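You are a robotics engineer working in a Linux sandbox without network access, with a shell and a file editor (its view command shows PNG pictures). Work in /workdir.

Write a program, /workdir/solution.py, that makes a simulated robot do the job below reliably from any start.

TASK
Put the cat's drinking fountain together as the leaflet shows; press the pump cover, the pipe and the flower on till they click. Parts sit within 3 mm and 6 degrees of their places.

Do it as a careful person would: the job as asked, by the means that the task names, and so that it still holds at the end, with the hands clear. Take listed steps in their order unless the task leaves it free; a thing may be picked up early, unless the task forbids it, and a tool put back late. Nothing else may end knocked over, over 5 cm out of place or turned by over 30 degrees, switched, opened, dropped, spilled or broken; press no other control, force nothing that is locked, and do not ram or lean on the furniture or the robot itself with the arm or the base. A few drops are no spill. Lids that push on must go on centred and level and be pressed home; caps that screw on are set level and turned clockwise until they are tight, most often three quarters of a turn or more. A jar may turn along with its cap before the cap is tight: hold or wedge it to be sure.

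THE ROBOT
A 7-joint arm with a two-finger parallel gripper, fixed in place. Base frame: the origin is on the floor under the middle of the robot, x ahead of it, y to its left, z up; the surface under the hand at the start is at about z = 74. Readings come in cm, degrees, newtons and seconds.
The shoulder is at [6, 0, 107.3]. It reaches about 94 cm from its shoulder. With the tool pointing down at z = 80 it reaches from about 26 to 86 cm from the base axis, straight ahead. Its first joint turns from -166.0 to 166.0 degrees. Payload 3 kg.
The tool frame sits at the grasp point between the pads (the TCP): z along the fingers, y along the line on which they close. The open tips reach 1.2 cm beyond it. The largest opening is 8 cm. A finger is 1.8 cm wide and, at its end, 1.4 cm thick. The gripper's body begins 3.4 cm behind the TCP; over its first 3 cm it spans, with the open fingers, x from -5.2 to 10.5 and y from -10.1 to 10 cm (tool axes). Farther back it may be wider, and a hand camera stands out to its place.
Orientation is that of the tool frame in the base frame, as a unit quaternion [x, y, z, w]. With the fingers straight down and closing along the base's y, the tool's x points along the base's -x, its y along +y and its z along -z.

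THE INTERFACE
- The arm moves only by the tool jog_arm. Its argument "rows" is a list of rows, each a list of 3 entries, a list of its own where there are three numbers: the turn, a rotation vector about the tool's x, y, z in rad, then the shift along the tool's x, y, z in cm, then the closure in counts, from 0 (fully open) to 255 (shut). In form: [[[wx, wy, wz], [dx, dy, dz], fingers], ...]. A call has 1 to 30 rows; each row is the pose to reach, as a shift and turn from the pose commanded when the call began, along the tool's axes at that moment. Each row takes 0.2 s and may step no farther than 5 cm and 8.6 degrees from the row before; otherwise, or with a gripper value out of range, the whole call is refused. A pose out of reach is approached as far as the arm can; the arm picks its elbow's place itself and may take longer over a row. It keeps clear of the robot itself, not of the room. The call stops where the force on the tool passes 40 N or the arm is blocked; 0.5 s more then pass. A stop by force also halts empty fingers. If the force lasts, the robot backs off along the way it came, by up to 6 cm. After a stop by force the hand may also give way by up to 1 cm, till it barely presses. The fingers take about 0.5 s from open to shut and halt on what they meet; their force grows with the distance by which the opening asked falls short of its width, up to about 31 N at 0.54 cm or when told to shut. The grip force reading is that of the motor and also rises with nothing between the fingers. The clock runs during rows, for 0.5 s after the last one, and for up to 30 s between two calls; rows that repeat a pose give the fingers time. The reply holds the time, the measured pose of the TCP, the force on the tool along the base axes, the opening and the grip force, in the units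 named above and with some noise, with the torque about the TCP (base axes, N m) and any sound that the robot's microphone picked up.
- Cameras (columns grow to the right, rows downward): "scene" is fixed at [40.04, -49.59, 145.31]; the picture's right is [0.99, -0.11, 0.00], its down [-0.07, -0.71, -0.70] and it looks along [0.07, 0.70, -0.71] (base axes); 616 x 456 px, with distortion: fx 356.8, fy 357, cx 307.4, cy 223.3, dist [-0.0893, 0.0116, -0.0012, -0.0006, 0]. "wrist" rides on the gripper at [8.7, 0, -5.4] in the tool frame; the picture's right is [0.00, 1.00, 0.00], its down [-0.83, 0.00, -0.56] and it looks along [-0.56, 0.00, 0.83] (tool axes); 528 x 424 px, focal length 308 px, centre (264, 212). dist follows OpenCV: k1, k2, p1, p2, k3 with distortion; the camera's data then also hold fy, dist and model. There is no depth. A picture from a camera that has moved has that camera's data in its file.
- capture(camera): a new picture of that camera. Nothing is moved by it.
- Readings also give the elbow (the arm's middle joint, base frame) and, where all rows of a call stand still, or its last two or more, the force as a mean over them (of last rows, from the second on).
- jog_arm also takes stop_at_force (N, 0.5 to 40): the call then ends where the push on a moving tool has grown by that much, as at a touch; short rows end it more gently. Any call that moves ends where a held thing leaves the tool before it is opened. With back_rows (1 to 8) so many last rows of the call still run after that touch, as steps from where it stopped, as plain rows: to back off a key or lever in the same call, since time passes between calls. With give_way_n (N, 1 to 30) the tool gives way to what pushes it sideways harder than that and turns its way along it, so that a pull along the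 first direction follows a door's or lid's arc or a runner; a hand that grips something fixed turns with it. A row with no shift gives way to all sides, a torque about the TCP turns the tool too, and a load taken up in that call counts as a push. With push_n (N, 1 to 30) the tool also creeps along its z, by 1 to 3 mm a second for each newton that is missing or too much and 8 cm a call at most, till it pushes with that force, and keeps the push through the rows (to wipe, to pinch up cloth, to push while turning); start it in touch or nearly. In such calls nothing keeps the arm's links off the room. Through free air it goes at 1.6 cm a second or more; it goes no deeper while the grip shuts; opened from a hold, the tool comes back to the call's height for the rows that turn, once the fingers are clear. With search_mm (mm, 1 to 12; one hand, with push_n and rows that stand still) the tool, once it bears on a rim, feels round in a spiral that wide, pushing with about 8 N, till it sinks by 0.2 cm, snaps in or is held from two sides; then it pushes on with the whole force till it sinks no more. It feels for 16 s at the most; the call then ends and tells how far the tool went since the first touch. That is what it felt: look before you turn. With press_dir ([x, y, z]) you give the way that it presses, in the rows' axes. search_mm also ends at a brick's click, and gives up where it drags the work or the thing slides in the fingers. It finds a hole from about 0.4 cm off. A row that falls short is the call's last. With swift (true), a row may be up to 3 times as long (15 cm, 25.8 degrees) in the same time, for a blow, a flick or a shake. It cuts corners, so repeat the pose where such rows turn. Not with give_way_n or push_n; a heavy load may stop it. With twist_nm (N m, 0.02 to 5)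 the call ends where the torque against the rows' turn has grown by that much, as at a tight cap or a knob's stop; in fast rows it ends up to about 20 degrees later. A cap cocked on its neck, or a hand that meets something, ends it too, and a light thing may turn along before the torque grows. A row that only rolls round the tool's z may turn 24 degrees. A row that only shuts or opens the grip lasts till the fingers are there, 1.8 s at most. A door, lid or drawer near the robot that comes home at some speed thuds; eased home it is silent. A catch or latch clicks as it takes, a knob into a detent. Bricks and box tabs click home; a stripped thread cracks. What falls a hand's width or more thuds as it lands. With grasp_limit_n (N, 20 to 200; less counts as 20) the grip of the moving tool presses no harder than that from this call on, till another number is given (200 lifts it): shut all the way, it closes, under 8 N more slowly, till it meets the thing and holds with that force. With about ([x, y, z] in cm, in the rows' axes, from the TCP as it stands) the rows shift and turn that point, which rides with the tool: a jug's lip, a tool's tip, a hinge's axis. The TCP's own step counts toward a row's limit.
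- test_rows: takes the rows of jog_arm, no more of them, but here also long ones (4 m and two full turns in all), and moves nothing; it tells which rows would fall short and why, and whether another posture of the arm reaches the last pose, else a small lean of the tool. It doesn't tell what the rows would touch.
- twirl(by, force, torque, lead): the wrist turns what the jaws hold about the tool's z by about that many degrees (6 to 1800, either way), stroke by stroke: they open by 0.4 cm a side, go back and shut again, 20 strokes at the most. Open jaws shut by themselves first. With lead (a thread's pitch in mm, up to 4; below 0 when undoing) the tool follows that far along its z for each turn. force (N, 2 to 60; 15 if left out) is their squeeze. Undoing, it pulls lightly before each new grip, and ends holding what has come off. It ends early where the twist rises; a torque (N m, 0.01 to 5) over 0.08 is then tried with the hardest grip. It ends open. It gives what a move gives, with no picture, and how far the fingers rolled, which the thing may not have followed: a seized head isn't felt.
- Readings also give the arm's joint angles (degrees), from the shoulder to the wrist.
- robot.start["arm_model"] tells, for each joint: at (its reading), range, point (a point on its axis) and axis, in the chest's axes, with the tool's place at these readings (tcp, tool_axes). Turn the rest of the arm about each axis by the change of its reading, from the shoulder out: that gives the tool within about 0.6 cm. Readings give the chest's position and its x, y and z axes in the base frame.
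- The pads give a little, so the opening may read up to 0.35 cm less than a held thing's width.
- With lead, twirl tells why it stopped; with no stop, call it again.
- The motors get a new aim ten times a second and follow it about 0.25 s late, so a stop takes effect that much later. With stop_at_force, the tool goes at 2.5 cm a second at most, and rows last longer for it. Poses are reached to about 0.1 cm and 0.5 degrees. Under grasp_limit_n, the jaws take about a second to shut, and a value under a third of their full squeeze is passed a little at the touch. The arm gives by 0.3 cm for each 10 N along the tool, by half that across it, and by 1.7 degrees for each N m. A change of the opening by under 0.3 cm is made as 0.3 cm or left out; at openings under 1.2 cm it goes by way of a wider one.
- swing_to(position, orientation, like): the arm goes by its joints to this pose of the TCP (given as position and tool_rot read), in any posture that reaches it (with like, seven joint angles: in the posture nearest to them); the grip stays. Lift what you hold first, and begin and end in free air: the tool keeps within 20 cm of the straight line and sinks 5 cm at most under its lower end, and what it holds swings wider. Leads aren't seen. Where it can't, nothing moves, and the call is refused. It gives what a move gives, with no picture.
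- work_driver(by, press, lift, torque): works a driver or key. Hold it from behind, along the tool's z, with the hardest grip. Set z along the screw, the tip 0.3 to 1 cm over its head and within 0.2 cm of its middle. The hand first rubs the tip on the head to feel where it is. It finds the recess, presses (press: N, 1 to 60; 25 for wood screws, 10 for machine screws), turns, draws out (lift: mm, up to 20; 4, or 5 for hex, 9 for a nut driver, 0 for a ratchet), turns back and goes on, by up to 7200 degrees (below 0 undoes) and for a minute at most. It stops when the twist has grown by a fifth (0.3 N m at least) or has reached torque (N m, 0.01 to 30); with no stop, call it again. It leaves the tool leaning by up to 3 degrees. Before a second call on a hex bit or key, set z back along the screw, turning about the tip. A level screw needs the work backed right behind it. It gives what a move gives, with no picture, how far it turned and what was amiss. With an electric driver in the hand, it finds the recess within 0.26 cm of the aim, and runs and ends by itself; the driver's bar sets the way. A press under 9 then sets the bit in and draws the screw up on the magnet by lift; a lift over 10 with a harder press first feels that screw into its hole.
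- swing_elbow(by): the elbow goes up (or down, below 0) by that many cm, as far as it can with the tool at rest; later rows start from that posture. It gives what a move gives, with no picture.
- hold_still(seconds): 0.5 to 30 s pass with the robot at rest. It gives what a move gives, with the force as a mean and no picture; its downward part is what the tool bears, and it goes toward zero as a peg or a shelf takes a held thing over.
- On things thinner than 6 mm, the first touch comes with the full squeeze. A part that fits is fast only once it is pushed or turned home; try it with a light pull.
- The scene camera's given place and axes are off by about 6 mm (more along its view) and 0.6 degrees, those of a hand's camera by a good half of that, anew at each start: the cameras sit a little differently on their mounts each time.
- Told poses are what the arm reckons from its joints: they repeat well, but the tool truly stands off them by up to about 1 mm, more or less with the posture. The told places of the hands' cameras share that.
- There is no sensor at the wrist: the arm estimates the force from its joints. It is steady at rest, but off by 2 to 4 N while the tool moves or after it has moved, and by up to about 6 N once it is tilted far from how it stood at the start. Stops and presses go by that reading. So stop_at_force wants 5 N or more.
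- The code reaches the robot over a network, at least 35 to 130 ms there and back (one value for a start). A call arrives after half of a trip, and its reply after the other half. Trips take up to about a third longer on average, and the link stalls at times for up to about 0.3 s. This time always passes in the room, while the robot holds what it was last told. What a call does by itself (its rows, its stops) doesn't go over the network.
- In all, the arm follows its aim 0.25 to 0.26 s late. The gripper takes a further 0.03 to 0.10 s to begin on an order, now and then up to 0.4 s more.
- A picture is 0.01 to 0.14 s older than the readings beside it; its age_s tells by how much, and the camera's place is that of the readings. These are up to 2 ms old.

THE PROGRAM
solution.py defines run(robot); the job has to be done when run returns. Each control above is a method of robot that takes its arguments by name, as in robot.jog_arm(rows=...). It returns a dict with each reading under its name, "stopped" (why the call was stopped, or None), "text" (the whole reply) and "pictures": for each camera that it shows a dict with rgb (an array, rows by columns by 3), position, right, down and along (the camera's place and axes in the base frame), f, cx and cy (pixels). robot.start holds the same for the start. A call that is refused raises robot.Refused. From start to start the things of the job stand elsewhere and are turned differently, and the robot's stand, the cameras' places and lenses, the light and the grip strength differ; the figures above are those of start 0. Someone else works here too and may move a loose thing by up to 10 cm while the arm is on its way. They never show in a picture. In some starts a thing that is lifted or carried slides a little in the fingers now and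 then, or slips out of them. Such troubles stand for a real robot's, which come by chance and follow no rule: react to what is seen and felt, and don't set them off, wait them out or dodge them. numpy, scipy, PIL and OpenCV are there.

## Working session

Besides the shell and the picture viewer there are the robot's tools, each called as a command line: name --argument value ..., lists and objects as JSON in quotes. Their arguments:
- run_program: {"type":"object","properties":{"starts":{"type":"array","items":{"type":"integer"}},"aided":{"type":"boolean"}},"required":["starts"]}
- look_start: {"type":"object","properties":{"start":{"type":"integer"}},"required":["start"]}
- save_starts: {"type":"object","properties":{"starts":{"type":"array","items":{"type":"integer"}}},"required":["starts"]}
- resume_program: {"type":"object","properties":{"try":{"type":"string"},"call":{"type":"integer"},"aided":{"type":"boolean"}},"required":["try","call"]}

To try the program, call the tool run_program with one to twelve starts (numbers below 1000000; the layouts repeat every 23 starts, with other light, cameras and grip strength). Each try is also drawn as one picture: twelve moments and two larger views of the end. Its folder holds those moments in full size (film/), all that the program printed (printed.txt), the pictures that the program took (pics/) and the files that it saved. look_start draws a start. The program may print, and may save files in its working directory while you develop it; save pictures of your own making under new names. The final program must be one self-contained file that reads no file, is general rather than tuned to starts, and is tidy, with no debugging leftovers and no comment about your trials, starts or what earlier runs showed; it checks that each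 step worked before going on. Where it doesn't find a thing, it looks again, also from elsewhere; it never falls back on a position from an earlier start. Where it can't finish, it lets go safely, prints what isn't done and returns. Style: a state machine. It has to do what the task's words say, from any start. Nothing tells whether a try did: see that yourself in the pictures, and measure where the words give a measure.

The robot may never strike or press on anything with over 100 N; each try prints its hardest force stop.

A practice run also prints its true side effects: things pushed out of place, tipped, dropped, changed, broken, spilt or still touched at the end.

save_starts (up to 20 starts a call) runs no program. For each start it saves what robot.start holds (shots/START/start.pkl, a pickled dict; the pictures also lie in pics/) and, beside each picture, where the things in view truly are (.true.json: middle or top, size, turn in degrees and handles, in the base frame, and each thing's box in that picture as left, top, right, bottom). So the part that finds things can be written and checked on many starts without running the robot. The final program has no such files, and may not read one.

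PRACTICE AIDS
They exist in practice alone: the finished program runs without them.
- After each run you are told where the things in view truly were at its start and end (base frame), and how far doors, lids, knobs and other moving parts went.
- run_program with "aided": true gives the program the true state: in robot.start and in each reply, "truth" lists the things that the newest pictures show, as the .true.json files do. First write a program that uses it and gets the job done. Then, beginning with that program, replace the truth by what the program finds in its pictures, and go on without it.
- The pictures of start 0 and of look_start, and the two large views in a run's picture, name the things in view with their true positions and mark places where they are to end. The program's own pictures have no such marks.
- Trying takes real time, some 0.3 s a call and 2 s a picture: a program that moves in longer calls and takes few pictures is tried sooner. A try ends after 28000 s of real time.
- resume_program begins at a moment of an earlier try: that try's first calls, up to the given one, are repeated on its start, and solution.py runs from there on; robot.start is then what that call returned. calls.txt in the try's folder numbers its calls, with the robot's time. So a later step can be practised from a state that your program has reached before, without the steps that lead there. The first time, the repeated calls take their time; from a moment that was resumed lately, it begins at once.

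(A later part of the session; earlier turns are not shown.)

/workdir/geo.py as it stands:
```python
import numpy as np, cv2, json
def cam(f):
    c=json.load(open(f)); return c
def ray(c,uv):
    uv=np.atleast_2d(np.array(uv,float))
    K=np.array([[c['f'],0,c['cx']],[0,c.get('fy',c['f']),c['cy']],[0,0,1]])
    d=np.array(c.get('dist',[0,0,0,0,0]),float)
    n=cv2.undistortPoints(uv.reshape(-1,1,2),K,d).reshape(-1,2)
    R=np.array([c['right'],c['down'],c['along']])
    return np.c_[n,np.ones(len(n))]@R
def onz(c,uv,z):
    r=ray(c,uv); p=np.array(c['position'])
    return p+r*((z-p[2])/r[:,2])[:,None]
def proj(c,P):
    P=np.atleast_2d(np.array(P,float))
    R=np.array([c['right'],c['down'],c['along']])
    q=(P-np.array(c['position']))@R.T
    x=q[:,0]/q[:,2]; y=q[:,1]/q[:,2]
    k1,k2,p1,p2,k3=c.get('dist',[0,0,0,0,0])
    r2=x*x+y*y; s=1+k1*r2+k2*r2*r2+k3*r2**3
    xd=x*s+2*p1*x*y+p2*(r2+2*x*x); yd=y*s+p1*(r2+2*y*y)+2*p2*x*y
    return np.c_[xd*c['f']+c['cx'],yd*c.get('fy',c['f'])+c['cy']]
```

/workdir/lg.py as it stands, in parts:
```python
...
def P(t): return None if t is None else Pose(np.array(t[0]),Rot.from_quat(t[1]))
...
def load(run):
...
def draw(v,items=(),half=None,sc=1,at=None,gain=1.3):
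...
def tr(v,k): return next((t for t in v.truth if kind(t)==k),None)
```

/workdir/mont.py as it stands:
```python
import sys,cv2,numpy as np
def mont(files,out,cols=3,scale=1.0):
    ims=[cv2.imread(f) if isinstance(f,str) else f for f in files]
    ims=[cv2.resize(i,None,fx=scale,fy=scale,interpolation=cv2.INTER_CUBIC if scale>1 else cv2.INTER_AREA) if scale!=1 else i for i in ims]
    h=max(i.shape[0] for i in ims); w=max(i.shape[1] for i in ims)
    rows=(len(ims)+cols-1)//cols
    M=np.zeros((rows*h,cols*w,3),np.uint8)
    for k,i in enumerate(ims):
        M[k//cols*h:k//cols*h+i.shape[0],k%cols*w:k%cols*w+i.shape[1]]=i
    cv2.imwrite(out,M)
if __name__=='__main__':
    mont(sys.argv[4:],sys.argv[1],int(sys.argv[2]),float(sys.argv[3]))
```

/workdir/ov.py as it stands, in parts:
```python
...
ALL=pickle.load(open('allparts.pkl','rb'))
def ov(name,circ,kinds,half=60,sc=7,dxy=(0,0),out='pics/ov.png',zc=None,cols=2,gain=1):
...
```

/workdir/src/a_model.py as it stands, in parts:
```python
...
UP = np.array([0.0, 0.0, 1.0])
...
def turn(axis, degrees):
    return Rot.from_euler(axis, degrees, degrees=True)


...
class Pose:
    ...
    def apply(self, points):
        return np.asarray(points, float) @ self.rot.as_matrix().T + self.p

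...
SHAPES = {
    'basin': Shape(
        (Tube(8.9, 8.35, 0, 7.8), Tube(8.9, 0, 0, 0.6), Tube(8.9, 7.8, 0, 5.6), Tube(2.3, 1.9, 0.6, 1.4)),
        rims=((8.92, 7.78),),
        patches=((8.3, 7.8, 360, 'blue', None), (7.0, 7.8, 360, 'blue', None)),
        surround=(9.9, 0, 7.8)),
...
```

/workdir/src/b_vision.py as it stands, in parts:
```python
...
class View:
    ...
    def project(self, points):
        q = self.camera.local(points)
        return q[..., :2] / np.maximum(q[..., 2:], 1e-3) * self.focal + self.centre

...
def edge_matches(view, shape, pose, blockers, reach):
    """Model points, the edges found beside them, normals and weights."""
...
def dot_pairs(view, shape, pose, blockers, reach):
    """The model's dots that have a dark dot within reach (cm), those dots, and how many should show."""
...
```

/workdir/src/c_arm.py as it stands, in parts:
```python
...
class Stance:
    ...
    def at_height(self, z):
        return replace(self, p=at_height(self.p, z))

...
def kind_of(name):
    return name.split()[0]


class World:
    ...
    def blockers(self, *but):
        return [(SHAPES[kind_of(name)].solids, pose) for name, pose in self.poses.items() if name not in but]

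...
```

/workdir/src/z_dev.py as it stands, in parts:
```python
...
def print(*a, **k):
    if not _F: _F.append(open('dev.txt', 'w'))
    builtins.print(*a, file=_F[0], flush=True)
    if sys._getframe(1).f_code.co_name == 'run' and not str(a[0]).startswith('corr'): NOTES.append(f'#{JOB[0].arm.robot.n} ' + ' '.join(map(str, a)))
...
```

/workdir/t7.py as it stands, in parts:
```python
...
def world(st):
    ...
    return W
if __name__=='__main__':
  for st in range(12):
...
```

View /workdir/pics/m.png

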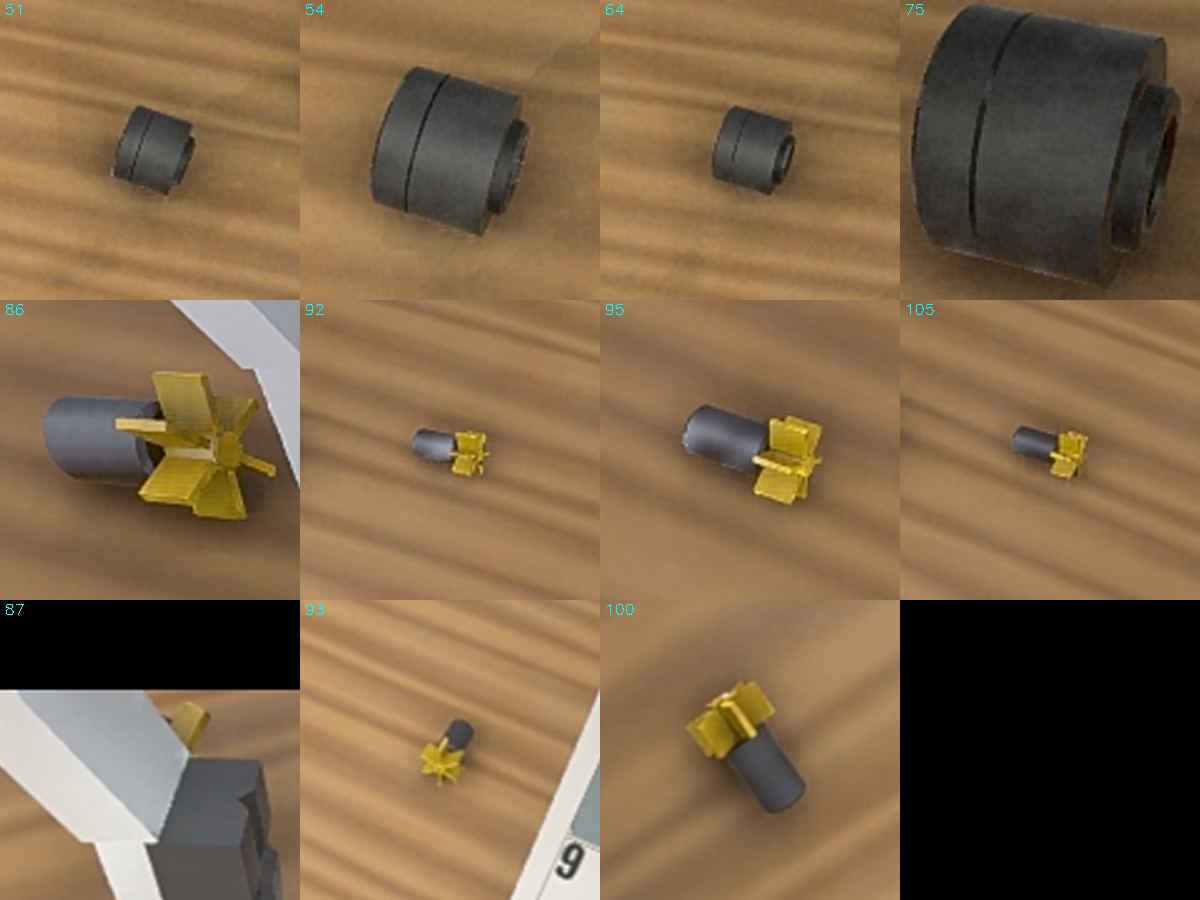

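```bash
cd /workdir; grep -v "^on_next\|^on_find\|^on_check\|^on_insert\|^on_carry" runs/021_start2/dev.txt | cut -c1-170 | sed -n '18,112p'
```

```text
  [72] on_grasp impeller sup 0.73 d [-0.04 -0.01  0.02] tilt 0.0 tool [0.04 0.   3.46] err [-0.1  -0.02  0.02] ttilt 0
  [75] check_hold impeller sup 0.76 d [ 0.07  0.02 -0.03] tilt 0.2 tool [-0.04  0.    3.49] err [ 0.05 -0.01 -0.02] ttilt 0
  [79] check_hold impeller sup 0.76 d [0.01 0.01 0.  ] tilt 0.8 tool [-0.05  0.01  3.49] err [-0.01 -0.03  0.  ] ttilt 0
  [79] follow_basin basin sup 0.96 d [-0.04 -0.01  0.  ] tilt 0.0 tool [-0.04 -0.07 13.29] err [-0.09 -0.06 -0.  ] ttilt 0
    #85 t146 {'stop_at_force': 6.0} [56.33, 20.17, 79.12] F[0.0, -0.5, 0.7] gap 1.95 40.6 ["stopped in row 17: the force on the tool changed by as much as was asked; the 
  [89] follow_basin basin sup 0.97 d [ 0.04  0.02 -0.  ] tilt 0.0 tool [ 3.93  0.03 14.  ] err [-0.05 -0.04 -0.  ] ttilt 0
  [89] on_check impeller sup 0.74 d [-0.04 -0.06  0.  ] tilt 0.0 tool [ 4.04  0.02 12.4 ] err [-0.05 -0.09  0.  ] ttilt 0
  [93] on_find cover sup 0.96 d [-0.07  0.01 -0.  ] tilt 0.0 tool [ 2.88  0.04 11.38] err [-0.13 -0.09  0.05] ttilt 0
on_grasp cover #93 t158 cpu16 grasp [83.21  8.55 75.79 20.01 14.    0.  ]
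    #95 t162 {'stop_at_force': 8.0} [88.26, 12.31, 75.74] F[-1.2, -0.9, 0.2] gap 5.19 0.1 []
  [98] on_grasp cover sup 0.74 d [ 0.03  0.03 -0.03] tilt 0.0 tool [ 0.33 -0.    1.77] err [-0.1  -0.06  0.02] ttilt 0
  [101] check_hold cover sup 0.88 d [ 0.01  0.01 -0.01] tilt 0.7 tool [0.32 0.   1.78] err [-0.05 -0.07 -0.01] ttilt 0
on_set_down cover #101 t168 cpu16
    #104 t174 {'stop_at_force': 6.0} [77.74, 17.84, 75.79] F[0.3, 0.4, 0.6] gap 3.47 41.1 []
  [108] on_find cover sup 0.96 d [-0.01 -0.02 -0.  ] tilt 0.0 tool [-0.02 -0.   11.97] err [-0.08 -0.1   0.05] ttilt 0
on_grasp cover #108 t179 cpu17 grasp [74.02 13.99 75.9  10.01  0.    0.  ]
    #110 t183 {'stop_at_force': 8.0} [77.86, 17.92, 75.88] F[-0.7, 0.5, 1.4] gap 5.19 0.1 []
  [114] on_grasp cover sup 0.71 d [-0.02 -0.02 -0.04] tilt 0.0 tool [-0.01  0.04  1.94] err [-0.1  -0.12  0.01] ttilt 0
  [117] check_hold cover sup 0.83 d [ 0.06  0.02 -0.05] tilt 1.5 tool [-0.07 -0.01  1.99] err [ 0.03 -0.01 -0.11] ttilt 0
  [121] check_hold cover sup 0.79 d [-0.   -0.01  0.01] tilt 1.2 tool [-0.07 -0.01  1.98] err [-0.    0.01 -0.01] ttilt 1
  [121] follow_basin basin sup 0.96 d [-0.05 -0.03 -0.  ] tilt 0.0 tool [-0.07  0.1  11.82] err [-0.1  -0.07 -0.  ] ttilt 0
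    #127 t206 {'stop_at_force': 6.0} [56.32, 20.24, 79.47] F[-1.3, 0.7, 1.8] gap 3.47 41.2 ["stopped in row 13: the force on the tool changed by as much as was asked; the
    #128 t209 {'push_n': 20} [56.46, 20.28, 79.32] F[-4.1, -1.2, 20.1] gap 3.47 40.8 ['heard: snap']
  [134] follow_basin basin sup 0.97 d [0.07 0.04 0.  ] tilt 0.0 tool [ 3.81 -0.04 13.97] err [-0.03 -0.03 -0.  ] ttilt 0
  [134] on_check cover sup 0.98 d [ 0.01 -0.01 -0.  ] tilt 0.0 tool [ 3.87 -0.02 10.57] err [ 0.03 -0.03 -0.05] ttilt 0
  [138] on_find ring sup 0.84 d [-0.03 -0.08  0.  ] tilt 0.0 tool [ 0.05  0.06 12.63] err [ 0.01 -0.11  0.  ] ttilt 0
on_grasp ring #138 t224 cpu17 grasp [60.49 65.37 76.65  0.    0.    0.  ]
    #140 t228 {'stop_at_force': 8.0} [31.17, 54.97, 76.63] F[0.9, 0.3, -0.6] gap 7.06 0.1 []
  [144] on_grasp ring sup 0.65 d [-0.07 -0.09  0.02] tilt 0.0 tool [0.09 0.04 2.62] err [-0.06 -0.21  0.02] ttilt 0
    #146 t234 {} [31.2, 54.97, 76.64] F[0.5, 1.3, -0.2] gap 5.3 0.6 ['stopped in row 3: the held thing left the tool; the commanded pose is now the measured one']
  [149] check_hold ring sup 0.69 d [0.08 0.17 0.11] tilt 3.3 tool [-0.1   0.    2.51] err [-0.08 -0.12  0.13] ttilt 0
  [153] check_hold ring sup 0.65 d [-0.02 -0.01  0.02] tilt 3.3 tool [-0.08  0.    2.49] err [-0.06 -0.1   0.17] ttilt 0
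  [153] follow_basin basin sup 0.97 d [-0.05 -0.05 -0.  ] tilt 0.0 tool [-0.09 -0.   12.27] err [-0.08 -0.08 -0.  ] ttilt 0
    #156 t253 {'stop_at_force': 6.0} [56.32, 20.23, 78.58] F[0.7, 0.5, 1.5] gap 5.3 1.1 []
  [160] follow_basin basin sup 0.96 d [ 0.04  0.03 -0.  ] tilt 0.0 tool [ 3.9   0.03 14.01] err [-0.03 -0.05 -0.  ] ttilt 0
  [160] on_check ring sup 0.76 d [-0.08 -0.01  0.  ] tilt 0.0 tool [ 4.03  0.06 12.61] err [-0.16 -0.06 -0.  ] ttilt 0
  [164] on_find pipe sup 0.98 d [-0.03 -0.03  0.  ] tilt 0.0 tool [ 0.06  0.04 15.41] err [-0.03 -0.11 -0.  ] ttilt 0
on_grasp pipe #164 t265 cpu18 grasp [76.48 55.18 80.   -0.01  0.    0.  ]
    #166 t270 {'stop_at_force': 8.0} [49.67, 62.84, 80.02] F[0.2, -0.1, 0.9] gap 3.16 0.2 []
  [169] on_grasp pipe sup 0.77 d [-0.08 -0.07 -0.  ] tilt 0.0 tool [0.06 0.01 5.33] err [-0.11 -0.19 -0.  ] ttilt 0
  [172] check_hold pipe sup 0.82 d [ 0.11  0.09 -0.02] tilt 1.0 tool [-0.08 -0.04  5.34] err [-0.02 -0.12  0.03] ttilt 0
  [176] check_hold pipe sup 0.85 d [-0.01 -0.    0.01] tilt 1.3 tool [-0.07 -0.03  5.33] err [-0.09 -0.08  0.01] ttilt 0
  [176] follow_basin basin sup 0.96 d [-0.07 -0.01 -0.  ] tilt 0.0 tool [-0.13  0.03 15.15] err [-0.1  -0.06 -0.  ] ttilt 0
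    #181 t290 {'stop_at_force': 6.0} [56.27, 20.27, 84.78] F[0.3, 1.8, 3.2] gap 1.6 40.9 ["stopped in row 11: the force on the tool changed by as much as was asked; the c
    #182 t293 {'push_n': 20} [56.43, 20.27, 84.67] F[-2.3, 0.3, 16.9] gap 1.6 40.7 ['heard: snap']
  [188] follow_basin basin sup 0.95 d [0.06 0.01 0.  ] tilt 0.0 tool [ 3.95  0.05 15.55] err [-0.04 -0.05 -0.  ] ttilt 0
  [188] on_check pipe sup 0.98 d [0.07 0.05 0.  ] tilt 0.0 tool [ 3.89  0.05 10.25] err [-0.02 -0.1   0.  ] ttilt 0
  [192] on_find tray sup 0.50 d [-0.09  0.01  0.  ] tilt 0.0 tool [ 0.09  0.04 12.49] err [-0.01 -0.    0.  ] ttilt 0
on_grasp tray #192 t305 cpu19 grasp [66.07  4.25 76.5  -0.01  0.    0.  ]
    #194 t310 {'stop_at_force': 8.0} [71.89, 4.89, 76.48] F[0.7, -0.1, -0.1] gap 4.41 0.0 []
  [195] on_grasp tray sup 0.65 d [-0.02 -0.01  0.06] tilt 0.0 tool [ 0.03 -0.02  2.44] err [-0.03 -0.01  0.06] ttilt 0
  [198] check_hold tray sup 0.65 d [ 0.   -0.02 -0.  ] tilt 0.2 tool [ 0.03 -0.02  2.44] err [-0.07  0.02  0.04] ttilt 0
  [202] check_hold tray sup 0.65 d [ 0. -0. -0.] tilt 0.3 tool [ 0.03 -0.02  2.44] err [ 0.   -0.05  0.07] ttilt 0
  [202] follow_basin basin sup 0.94 d [-0.04 -0.01  0.  ] tilt 0.0 tool [ 3.08 -0.13 15.92] err [-0.09 -0.06 -0.  ] ttilt 0
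    #205 t329 {'stop_at_force': 6.0} [56.48, 20.27, 82.59] F[-0.9, -0.7, -1.0] gap 2.65 41.1 []
    #206 t330 {'stop_at_force': 6.0} [56.47, 20.39, 82.11] F[-1.0, -2.1, 4.9] gap 2.65 41.6 []
  [210] follow_basin basin sup 0.97 d [0.05 0.02 0.  ] tilt 0.0 tool [ 3.98 -0.06 15.46] err [-0.04 -0.04 -0.  ] ttilt 0
  [210] on_check tray sup 0.50 d [-0.02  0.06  0.  ] tilt 0.0 tool [3.92 0.06 9.86] err [-0.03 -0.03  0.  ] ttilt 0
  [214] on_find filter sup 0.94 d [0.18 0.04 0.  ] tilt 0.0 tool [-0.26  0.06 12.09] err [-0.05  0.01  0.05] ttilt 0
on_grasp filter 1 #214 t342 cpu20 grasp [ 54.36 -21.    76.05  -0.11   0.     0.  ]
    #216 t347 {'stop_at_force': 8.0} [56.83, -19.41, 76.04] F[-1.3, -0.4, 0.2] gap 5.85 0.0 []
  [220] on_grasp filter sup 0.76 d [-0.09  0.05  0.04] tilt 0.0 tool [ 0.18 -0.    2.04] err [-0.14  0.07  0.09] ttilt 0
  [223] check_hold filter sup 0.70 d [ 0.16 -0.07 -0.09] tilt 1.2 tool [ 0.01 -0.01  2.13] err [-0.06  0.01 -0.07] ttilt 0
  [227] check_hold filter sup 0.69 d [ 0.01  0.01 -0.01] tilt 0.9 tool [-0.   -0.01  2.14] err [-0.   -0.   -0.12] ttilt 0
  [227] follow_basin basin sup 0.91 d [-0.05 -0.04 -0.  ] tilt 0.0 tool [ 4.69 -0.19 11.87] err [-0.08 -0.08 -0.  ] ttilt 0
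    #233 t371 {'stop_at_force': 6.0} [60.34, 22.61, 82.3] F[-1.3, -0.6, 0.8] gap 4.21 40.7 ["stopped in row 15: the force on the tool changed by as much as was asked; the
  [237] follow_basin basin sup 0.97 d [0.06 0.03 0.  ] tilt 0.0 tool [ 3.97  0.04 15.49] err [-0.02 -0.05 -0.  ] ttilt 0
  [237] on_check filter sup 0.54 d [0.04 0.08 0.  ] tilt 0.0 tool [-0.59  0.82  9.53] err [ 0.12 -0.02 -0.3 ] ttilt 1
  [241] on_find filter sup 0.95 d [-0.1  -0.11  0.  ] tilt 0.0 tool [ 0.16 -0.19 12.  ] err [-0.05 -0.05  0.05] ttilt 0
on_grasp filter 2 #241 t383 cpu21 grasp [ 66.86 -14.42  76.05   0.11   0.     0.  ]
    #243 t387 {'stop_at_force': 8.0} [70.77, -16.68, 75.97] F[0.1, -0.2, -0.3] gap 5.89 0.0 []
  [246] on_grasp filter sup 0.79 d [-0.08  0.05  0.02] tilt 0.0 tool [0.12 0.04 2.06] err [-0.13 -0.01  0.07] ttilt 0
  [249] check_hold filter sup 0.73 d [ 0.09 -0.02 -0.01] tilt 2.4 tool [ 0.03 -0.    2.07] err [-0.1  -0.03  0.03] ttilt 0
  [253] check_hold filter sup 0.84 d [ 0.03  0.02 -0.02] tilt 1.8 tool [-0.01  0.    2.09] err [-0.06 -0.01  0.03] ttilt 0
  [253] follow_basin basin sup 0.91 d [-0.1  -0.04 -0.  ] tilt 0.0 tool [-4.28 -0.03 11.89] err [-0.12 -0.09 -0.  ] ttilt 0
    #259 t410 {'stop_at_force': 6.0} [52.36, 18.08, 82.41] F[-1.6, -0.1, 1.0] gap 4.21 40.5 ["stopped in row 13: the force on the tool changed by as much as was asked; th
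    #260 t418 {'push_n': 9, 'search_mm': 4} [52.56, 18.01, 82.06] F[-0.1, -0.9, 2.7] gap 4.17 40.2 ['the tool went since the first touch: [0.15, -0.09, -0.31]', 'stopped 
    #261 t420 {'stop_at_force': 6.0} [52.56, 18.01, 82.05] F[-1.6, -1.1, 6.7] gap 4.17 41.3 []
  [268] follow_basin basin sup 0.95 d [-0.02  0.17 -0.  ] tilt 0.0 tool [ 3.85  0.16 15.54] err [-0.05 -0.02 -0.  ] ttilt 0
  [268] on_check filter sup 0.85 d [ 0.15 -0.22  0.  ] tilt 0.0 tool [ 8.25 -0.64  9.62] err [ 0.01 -0.08 -0.1 ] ttilt 0
  [272] on_find dish sup 1.00 d [-0.   -0.03  0.  ] tilt 0.0 tool [-0.01  0.07 12.91] err [ 0.03 -0.05 -0.  ] ttilt 0
on_grasp dish #272 t434 cpu22 grasp [53.3  44.93 76.9  -4.98  0.    0.  ]
    #274 t438 {'stop_at_force': 8.0} [43.75, 37.64, 76.87] F[-1.8, 0.6, -0.1] gap 4.6 0.0 []
  [275] on_grasp dish sup 1.00 d [ 0.    0.04 -0.03] tilt 0.0 tool [0.02 0.03 2.88] err [ 0.04 -0.02 -0.03] ttilt 0
  [278] check_hold dish sup 1.00 d [-0.   -0.03 -0.02] tilt 0.0 tool [ 0.04 -0.02  2.9 ] err [ 0.04 -0.08 -0.02] ttilt 0
  [282] check_hold dish sup 1.00 d [-0. -0.  0.] tilt 0.6 tool [ 0.04 -0.02  2.9 ] err [-0.04 -0.08  0.  ] ttilt 1
  [282] follow_basin basin sup 0.84 d [-0.01 -0.05  0.  ] tilt 0.0 tool [ 3.08  0.03 16.31] err [-0.05 -0.08 -0.  ] ttilt 0
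    #288 t460 {'stop_at_force': 6.0} [56.48, 20.41, 84.1] F[-2.3, 1.8, 0.0] gap 2.77 41.2 ["stopped in row 28: the force on the tool changed by as much as was asked; the 
  [292] follow_basin basin sup 0.00 d [0. 0. 0.] tilt 0.0 tool [ 3.99 -0.08 15.5 ] err [-0.05 -0.08 -0.  ] ttilt 0
    #346 t549 {'by': 30} [24.85, -35.33, 105.98] F[-0.1, -2.3, 0.2] gap 7.96 0.0 ['out of reach, approached as far as the arm can: row 1']
dish: the basin is not to be seen
on_recover dish #347 t549 cpu44
    #371 t594 {'by': 30} [12.11, 57.74, 106.01] F[-3.1, 0.6, -0.9] gap 7.96 0.1 ['out of reach, approached as far as the arm can: row 1']
dish: the hand cannot get at the part
on_recover dish #387 t614 cpu56
```

```bash
cd /workdir; cat > t10.py <<'EOF'
from lg import *
import glob,os
runs=[os.path.basename(r) for r in sorted(glob.glob('runs/02[01]_*'))]
INST={}
for run in runs:
    try: L,V=load(run)
    except Exception as e: print(run,e); continue
    fits=[e for e in L if e[0]=='fit']
    for a,b in zip(fits,fits[1:]):
        if a[1]=='on_find' and b[1]=='on_grasp' and a[6]>0.45 and b[6]>0.45:
            t=tr(V[b[3]],a[2])
            if t and t['tilt']<3: INST.setdefault(a[2],[]).append((P(a[5]),[V[a[3]],V[b[3]]]))
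    bs=[e for e in fits if e[2]=='basin' and e[6]>0.7]
    if bs: INST.setdefault('basin',[]).append((P(bs[0][5]),[V[e[3]] for e in bs[:5]]))
def bundle(k,rims,walls,fixz=()):
    S=SHAPES[k]; inst=INST[k]; th=np.array([v for r in rims for v in r]+[w[0] for w in walls]); th0=th.copy()
    xy=np.array([p.p[:2] for p,_ in inst]); nr=len(rims)
    for it,reach in enumerate((4,3,2)):
        M=[]
        for i,(p,vs) in enumerate(inst):
            pose=Pose(np.r_[xy[i],p.p[2]],p.rot)
            for v in vs:
                bl=v.world.blockers(k,v.step)+([] if v.held is None else [(SHAPES[kind_of(v.step)].solids,v.tool*v.held)])
                for j in range(nr+len(walls)):
                    s=replace(S,blades=(),rims=((th[2*j],th[2*j+1]),) if j<nr else (),walls=() if j<nr else ((th[nr+j],*walls[j-nr][1:]),))
                    try: pts,found,nrm,w=edge_matches(v,s,pose,bl,reach)
                    except ValueError: continue
                    if len(pts): M.append((i,v,j,pts/np.c_[np.tile(np.hypot(*pts[:,:2].T)[:,None],2),np.ones(len(pts))],found,nrm,w))
        def res(x,parts=False):
            t=x[:len(th)]; q=x[len(th):].reshape(-1,2); out=[]
            for i,v,j,u,found,nrm,w in M:
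                pts=u*[t[2*j],t[2*j],0]+t[2*j+1]*UP if j<nr else u*[t[nr+j],t[nr+j],1]
                e=((v.project(Pose(np.r_[q[i],inst[i][0].p[2]],inst[i][0].rot).apply(pts))-found)*nrm).sum(1)
                out.append(e if parts else e*np.sqrt(w))
            if parts: return out
            return np.concatenate(out+[(t-th0)*np.array([1000 if n in fixz else 3 for n in range(len(t))])])
        r=least_squares(res,np.r_[th,xy.ravel()],loss='soft_l1',f_scale=0.5,max_nfev=8)
        th=r.x[:len(th)]; xy=r.x[len(th):].reshape(-1,2)
    E=res(r.x,True)
    print(k,len(inst))
    for j in range(nr+len(walls)):
        e=np.concatenate([x for x,m in zip(E,M) if m[2]==j]); w=np.concatenate([m[6] for m in M if m[2]==j])
        print('   ',(rims+walls)[j],'->',th[2*j:2*j+2] if j<nr else th[nr+j].round(3),'n',len(e),'w %.2f'%w.mean(),'in %.2f'%np.mean((abs(e)<1.3)*w),'mad %.2f'%np.median(abs(e[w>0.5])))
if __name__=='__main__':
    np.set_printoptions(precision=3)
    bundle('basin',((8.92,7.78),(8.35,7.8),(7.8,5.6),(2.3,1.4),(1.9,1.4)),())
    bundle('pump',((1.78,2.8),(1.72,0.0),(0.68,3.1),(1.2,3.1),(1.2,2.8),(1.78,0.8)),((1.78,0.5,2.8),))
    bundle('cover',((1.8,1.9),(1.8,0.0),(0.27,3.1),(0.5,3.1),(0.5,1.9)),((1.8,0,1.9),))
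    bundle('ring',((2.72,2.12),(1.86,2.12),(2.72,0.0),(1.88,0.0)),((2.72,0,2.1),))
    bundle('pipe',((0.8,6.2),(0.53,6.2),(0.8,0.0)),((0.8,0,6.2),))
    bundle('filter',((2.16,1.48),(2.14,0.0)),((2.16,0,1.5),))
EOF
time python t10.py
```

```text
basin 10
    (8.92, 7.78) -> [8.987 7.705] n 4023 w 0.96 in 0.94 mad 0.30
    (8.35, 7.8) -> [8.378 7.702] n 4066 w 0.94 in 0.92 mad 0.23
    (7.8, 5.6) -> [7.789 5.623] n 4294 w 0.76 in 0.73 mad 0.22
    (2.3, 1.4) -> [2.302 1.397] n 1791 w 0.82 in 0.78 mad 0.16Traceback (most recent call last):
  File "/workdir/t10.py", line 46, in <module>
    bundle('basin',((8.92,7.78),(8.35,7.8),(7.8,5.6),(2.3,1.4),(1.9,1.4)),())
    ~~~~~~^^^^^^^^^^^^^^^^^^^^^^^^^^^^^^^^^^^^^^^^^^^^^^^^^^^^^^^^^^^^^^^^^^^
  File "/workdir/t10.py", line 42, in bundle
    e=np.concatenate([x for x,m in zip(E,M) if m[2]==j]); w=np.concatenate([m[6] for m in M if m[2]==j])
ValueError: need at least one array to concatenate

real	0m12.062s
user	0m13.324s
sys	0m0.592s
```

```bash
cd /workdir; sed -i 's/^        e=np.concatenate(\[x for x,m in zip(E,M) if m\[2\]==j\])/        if not any(m[2]==j for m in M): continue\n&/' t10.py; time python t10.py
```

```text
basin 10
    (8.92, 7.78) -> [8.987 7.705] n 4023 w 0.96 in 0.94 mad 0.30
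    (8.35, 7.8) -> [8.378 7.702] n 4066 w 0.94 in 0.92 mad 0.23
    (7.8, 5.6) -> [7.789 5.623] n 4294 w 0.76 in 0.73 mad 0.22
    (2.3, 1.4) -> [2.302 1.397] n 1791 w 0.82 in 0.78 mad 0.16
pump 13
    (1.78, 2.8) -> [1.781 2.83 ] n 1386 w 0.89 in 0.87 mad 0.29
    (1.72, 0.0) -> [1.701 0.059] n 51 w 0.97 in 0.92 mad 0.22
    (0.68, 3.1) -> [0.724 3.143] n 624 w 0.98 in 0.89 mad 0.35
    (1.2, 3.1) -> [1.204 3.149] n 970 w 0.82 in 0.67 mad 0.54
    (1.2, 2.8) -> [1.188 2.835] n 233 w 0.78 in 0.71 mad 0.37
    (1.78, 0.8) -> [1.797 0.923] n 738 w 0.76 in 0.62 mad 0.44
    (1.78, 0.5, 2.8) -> 1.761 n 474 w 0.95 in 0.90 mad 0.31
cover 6
    (1.8, 1.9) -> [1.793 1.808] n 418 w 0.94 in 0.87 mad 0.28
    (1.8, 0.0) -> [1.813 0.017] n 358 w 0.89 in 0.88 mad 0.24
    (0.27, 3.1) -> [0.274 3.088] n 240 w 0.99 in 0.97 mad 0.24
    (0.5, 3.1) -> [0.274 3.088] n 240 w 0.98 in 0.97 mad 0.24
    (0.5, 1.9) -> [0.459 1.884] n 106 w 0.73 in 0.62 mad 0.48
    (1.8, 0, 1.9) -> 1.804 n 180 w 0.91 in 0.84 mad 0.27
ring 5
    (2.72, 2.12) -> [2.8   2.017] n 631 w 0.94 in 0.91 mad 0.26
    (1.86, 2.12) -> [1.865 2.02 ] n 392 w 0.92 in 0.91 mad 0.23
    (2.72, 0.0) -> [2.82  0.152] n 436 w 0.95 in 0.90 mad 0.18
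    (1.88, 0.0) -> [1.869 0.111] n 218 w 0.91 in 0.91 mad 0.19
    (2.72, 0, 2.1) -> 2.808 n 156 w 0.98 in 0.96 mad 0.20
pipe 7
    (0.8, 6.2) -> [0.803 6.164] n 326 w 0.86 in 0.77 mad 0.36
    (0.53, 6.2) -> [0.521 6.107] n 227 w 0.91 in 0.88 mad 0.24
    (0.8, 0.0) -> [0.822 0.032] n 53 w 0.97 in 0.95 mad 0.18
    (0.8, 0, 6.2) -> 0.806 n 570 w 0.96 in 0.96 mad 0.20
filter 8
    (2.16, 1.48) -> [2.196 1.386] n 923 w 0.92 in 0.88 mad 0.21
    (2.14, 0.0) -> [2.18  0.069] n 548 w 0.97 in 0.93 mad 0.17
    (2.16, 0, 1.5) -> 2.191 n 168 w 0.89 in 0.83 mad 0.33
real	0m22.697s
user	0m28.218s
sys	0m0.883s
```

```bash
cd /workdir; cat > t9.py <<'EOF'
from lg import *
L,V=load('021_start2'); ims=[]
fits=[e for e in L if e[0]=='fit']
for e in fits:
    if (e[1],e[2]) in (('on_grasp','ring'),('on_find','ring'),('on_grasp','pipe'),('on_grasp','cover')) or e[3] in (220,237,268) and e[2]=='filter':
        p=P(e[5]); v=V[e[3]]; d=np.linalg.norm(p.p-v.camera.p); h=int(4.0*308/d)
        ims.append(draw(v,[(e[2],p)],half=h,sc=160/h,at=p.apply([0,0,1.2 if e[2]!='pipe' else 3])))
mont(ims[:8],'pics/m.png',4)
mont([draw(V[210],[('tray',P([e for e in fits if e[3]==210][1][5]))],sc=1.3),draw(V[292],sc=1.3)],'pics/m2.png',2)
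EOF
python t9.py
```

```text
(no output)
```

View /workdir/pics/m.png

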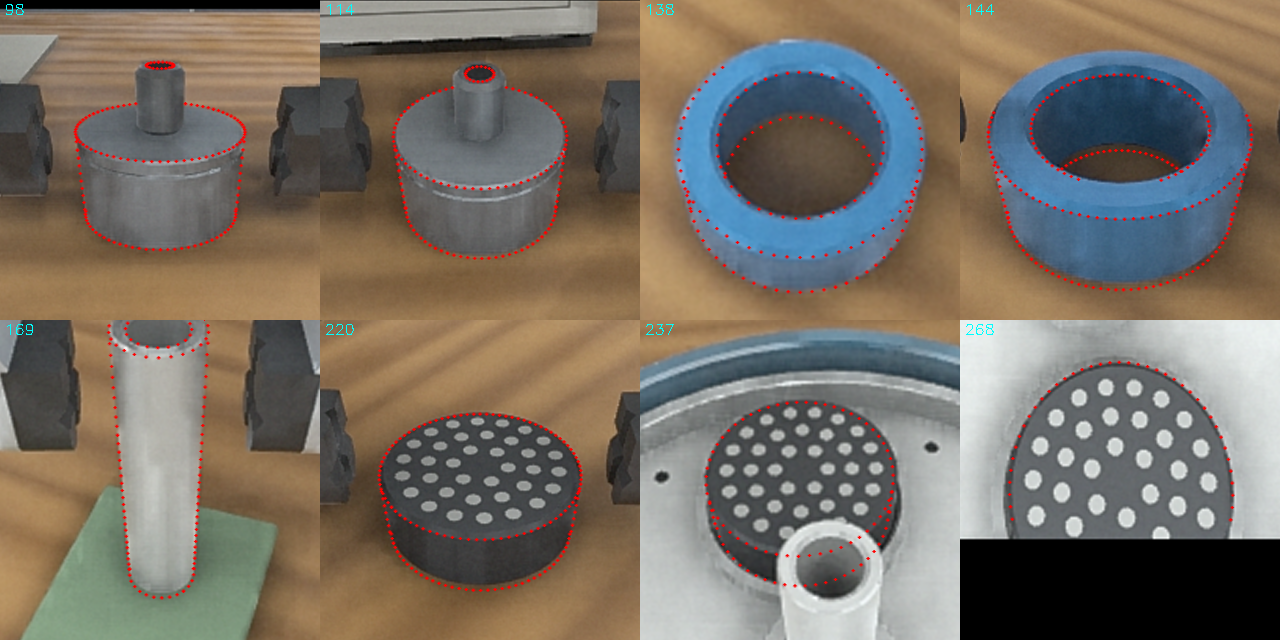

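View /workdir/pics/m2.png

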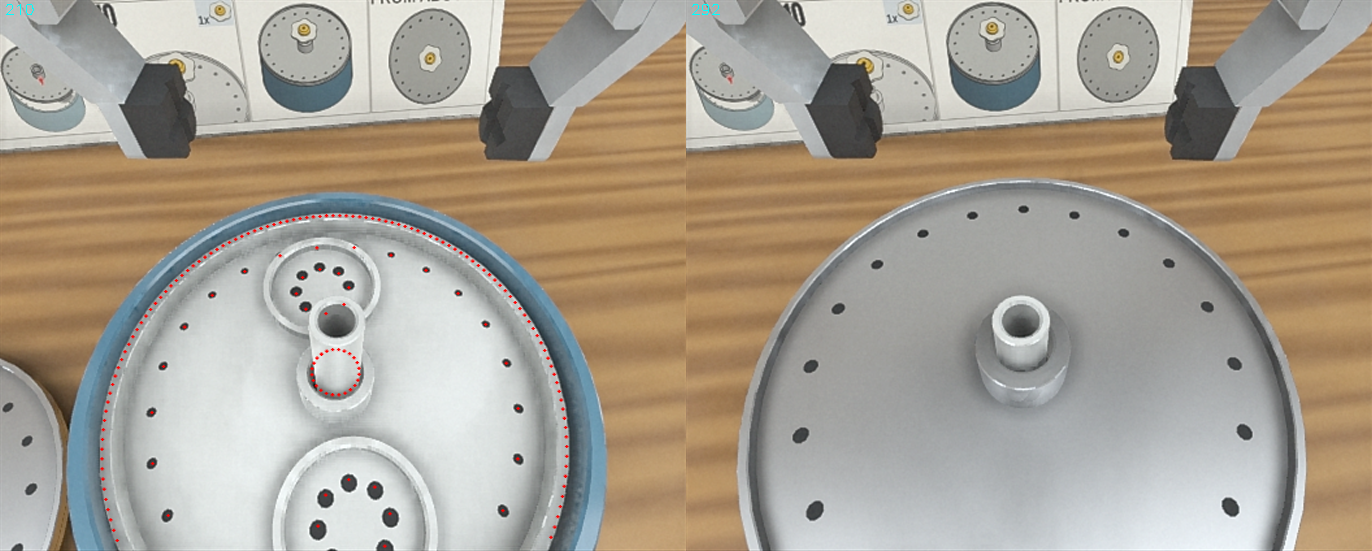

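```bash
cd /workdir; cat > t11.py <<'EOF'
from lg import *
np.set_printoptions(precision=3)
data=[]
for run in ('021_start2','021_start5','021_start6'):
    L,V=load(run)
    for e in L:
        if e[0]=='fit' and e[2]=='tray' and e[1] in('on_find','on_grasp','on_check'):
            v=V[e[3]]; p=P(e[5]); 
            if e[1]=='on_grasp': p=Pose(at_height(p.p,74),p.rot)
            pts,found,n=dot_pairs(v,SHAPES['tray'],p,(),0.2); data.append((v,p,pts,found))
def model(t,pts):
    r=np.hypot(*pts[:,:2].T); outer=r>6.5; out=pts.copy()
    out[outer]=pts[outer]*[t[0]/7,t[0]/7,0]+t[1]*UP
    c=np.sign(pts[:,:1])*[4.5,0,0]; u=(pts-c)*[1,1,0]/1.2
    out[~outer]=(c/4.5*t[2]+u*t[3]+t[4]*UP)[~outer]; return out
def res(x):
    return np.concatenate([(v.project((p*Pose(np.r_[x[5+3*i:7+3*i],0],turn('z',x[7+3*i]))).apply(model(x,pts)))-f).ravel() for i,(v,p,pts,f) in enumerate(data)])
r=least_squares(res,np.r_[7,.35,4.5,1.2,.35,np.zeros(3*len(data))],loss='soft_l1',f_scale=0.3)
print(r.x[:5],np.median(abs(r.fun)))
from collections import Counter
print(sorted(Counter(int(round(np.degrees(np.arctan2(q[1],q[0]))))%360 for d in data for q in d[2] if np.hypot(*q[:2])>6.5).items()))
A=pickle.load(open('allparts.pkl','rb')); print(type(A), list(A)[:30] if isinstance(A,dict) else len(A))
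EOF
python t11.py; cat ov.py
```

```text
[6.996 0.41  4.596 1.2   0.403] 0.05055419087322832
[(0, 1), (15, 5), (30, 7), (45, 7), (60, 9), (75, 9), (90, 8), (105, 8), (120, 8), (135, 6), (150, 6), (165, 5), (195, 4), (210, 8), (225, 8), (240, 8), (255, 8), (270, 8), (285, 9), (300, 8), (315, 8), (330, 8), (345, 2)]
<class 'list'> 50
import pickle,cv2,numpy as np,sys
from geo import *
from mont import mont
ALL=pickle.load(open('allparts.pkl','rb'))
def ov(name,circ,kinds,half=60,sc=7,dxy=(0,0),out='pics/ov.png',zc=None,cols=2,gain=1):
    ims=[]
    for t,k,p in ALL:
        if t['name']!=name or k not in kinds: continue
        c=np.array(t['centre'],float); c[:2]+=dxy
        if zc: c[2]=zc
        u,v=np.round(proj(p,c)[0])
        M=np.array([[-sc,0,(u+half)*sc],[0,-sc,(v+half)*sc]],float)
        im=cv2.warpAffine(np.ascontiguousarray(p['rgb'][:,:,::-1]),M,(int(2*half*sc),int(2*half*sc)),flags=cv2.INTER_CUBIC)
        im=(255*(im/255.)**(1/gain)).astype(np.uint8)
        for i,(r,z) in enumerate(circ):
            a=np.linspace(0,2*np.pi,int(24+r*10))
            q=proj(p,np.c_[c[0]+r*np.cos(a),c[1]+r*np.sin(a),a*0+74+z]); q=q@M[:,:2].T+M[:,2]
            for w in q: cv2.circle(im,tuple(np.round(w).astype(int)),1,[(0,0,255),(0,255,0),(255,0,255),(0,255,255),(255,255,0)][i%5],-1)
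        ims.append(im)
    return ims
```

```bash
cd /workdir; cat > t9.py <<'EOF'
from ov import *
print(sorted({k for t,k,p in ALL}))
ks=sorted({k for t,k,p in ALL if t['name']=='flower spout'})
ims=ov('flower spout',[(0.26,2.4),(1.15,1.7),(2.55,1.7),(1.2,0),(0.9,2.4)],ks,half=90,sc=1.8)
mont(ims,'pics/m.png',4)
EOF
python t9.py
```

```text
['down4', 'down5', 'low5', 'near5', 'side5', 'top4', 'top5', 'yaw5']
```

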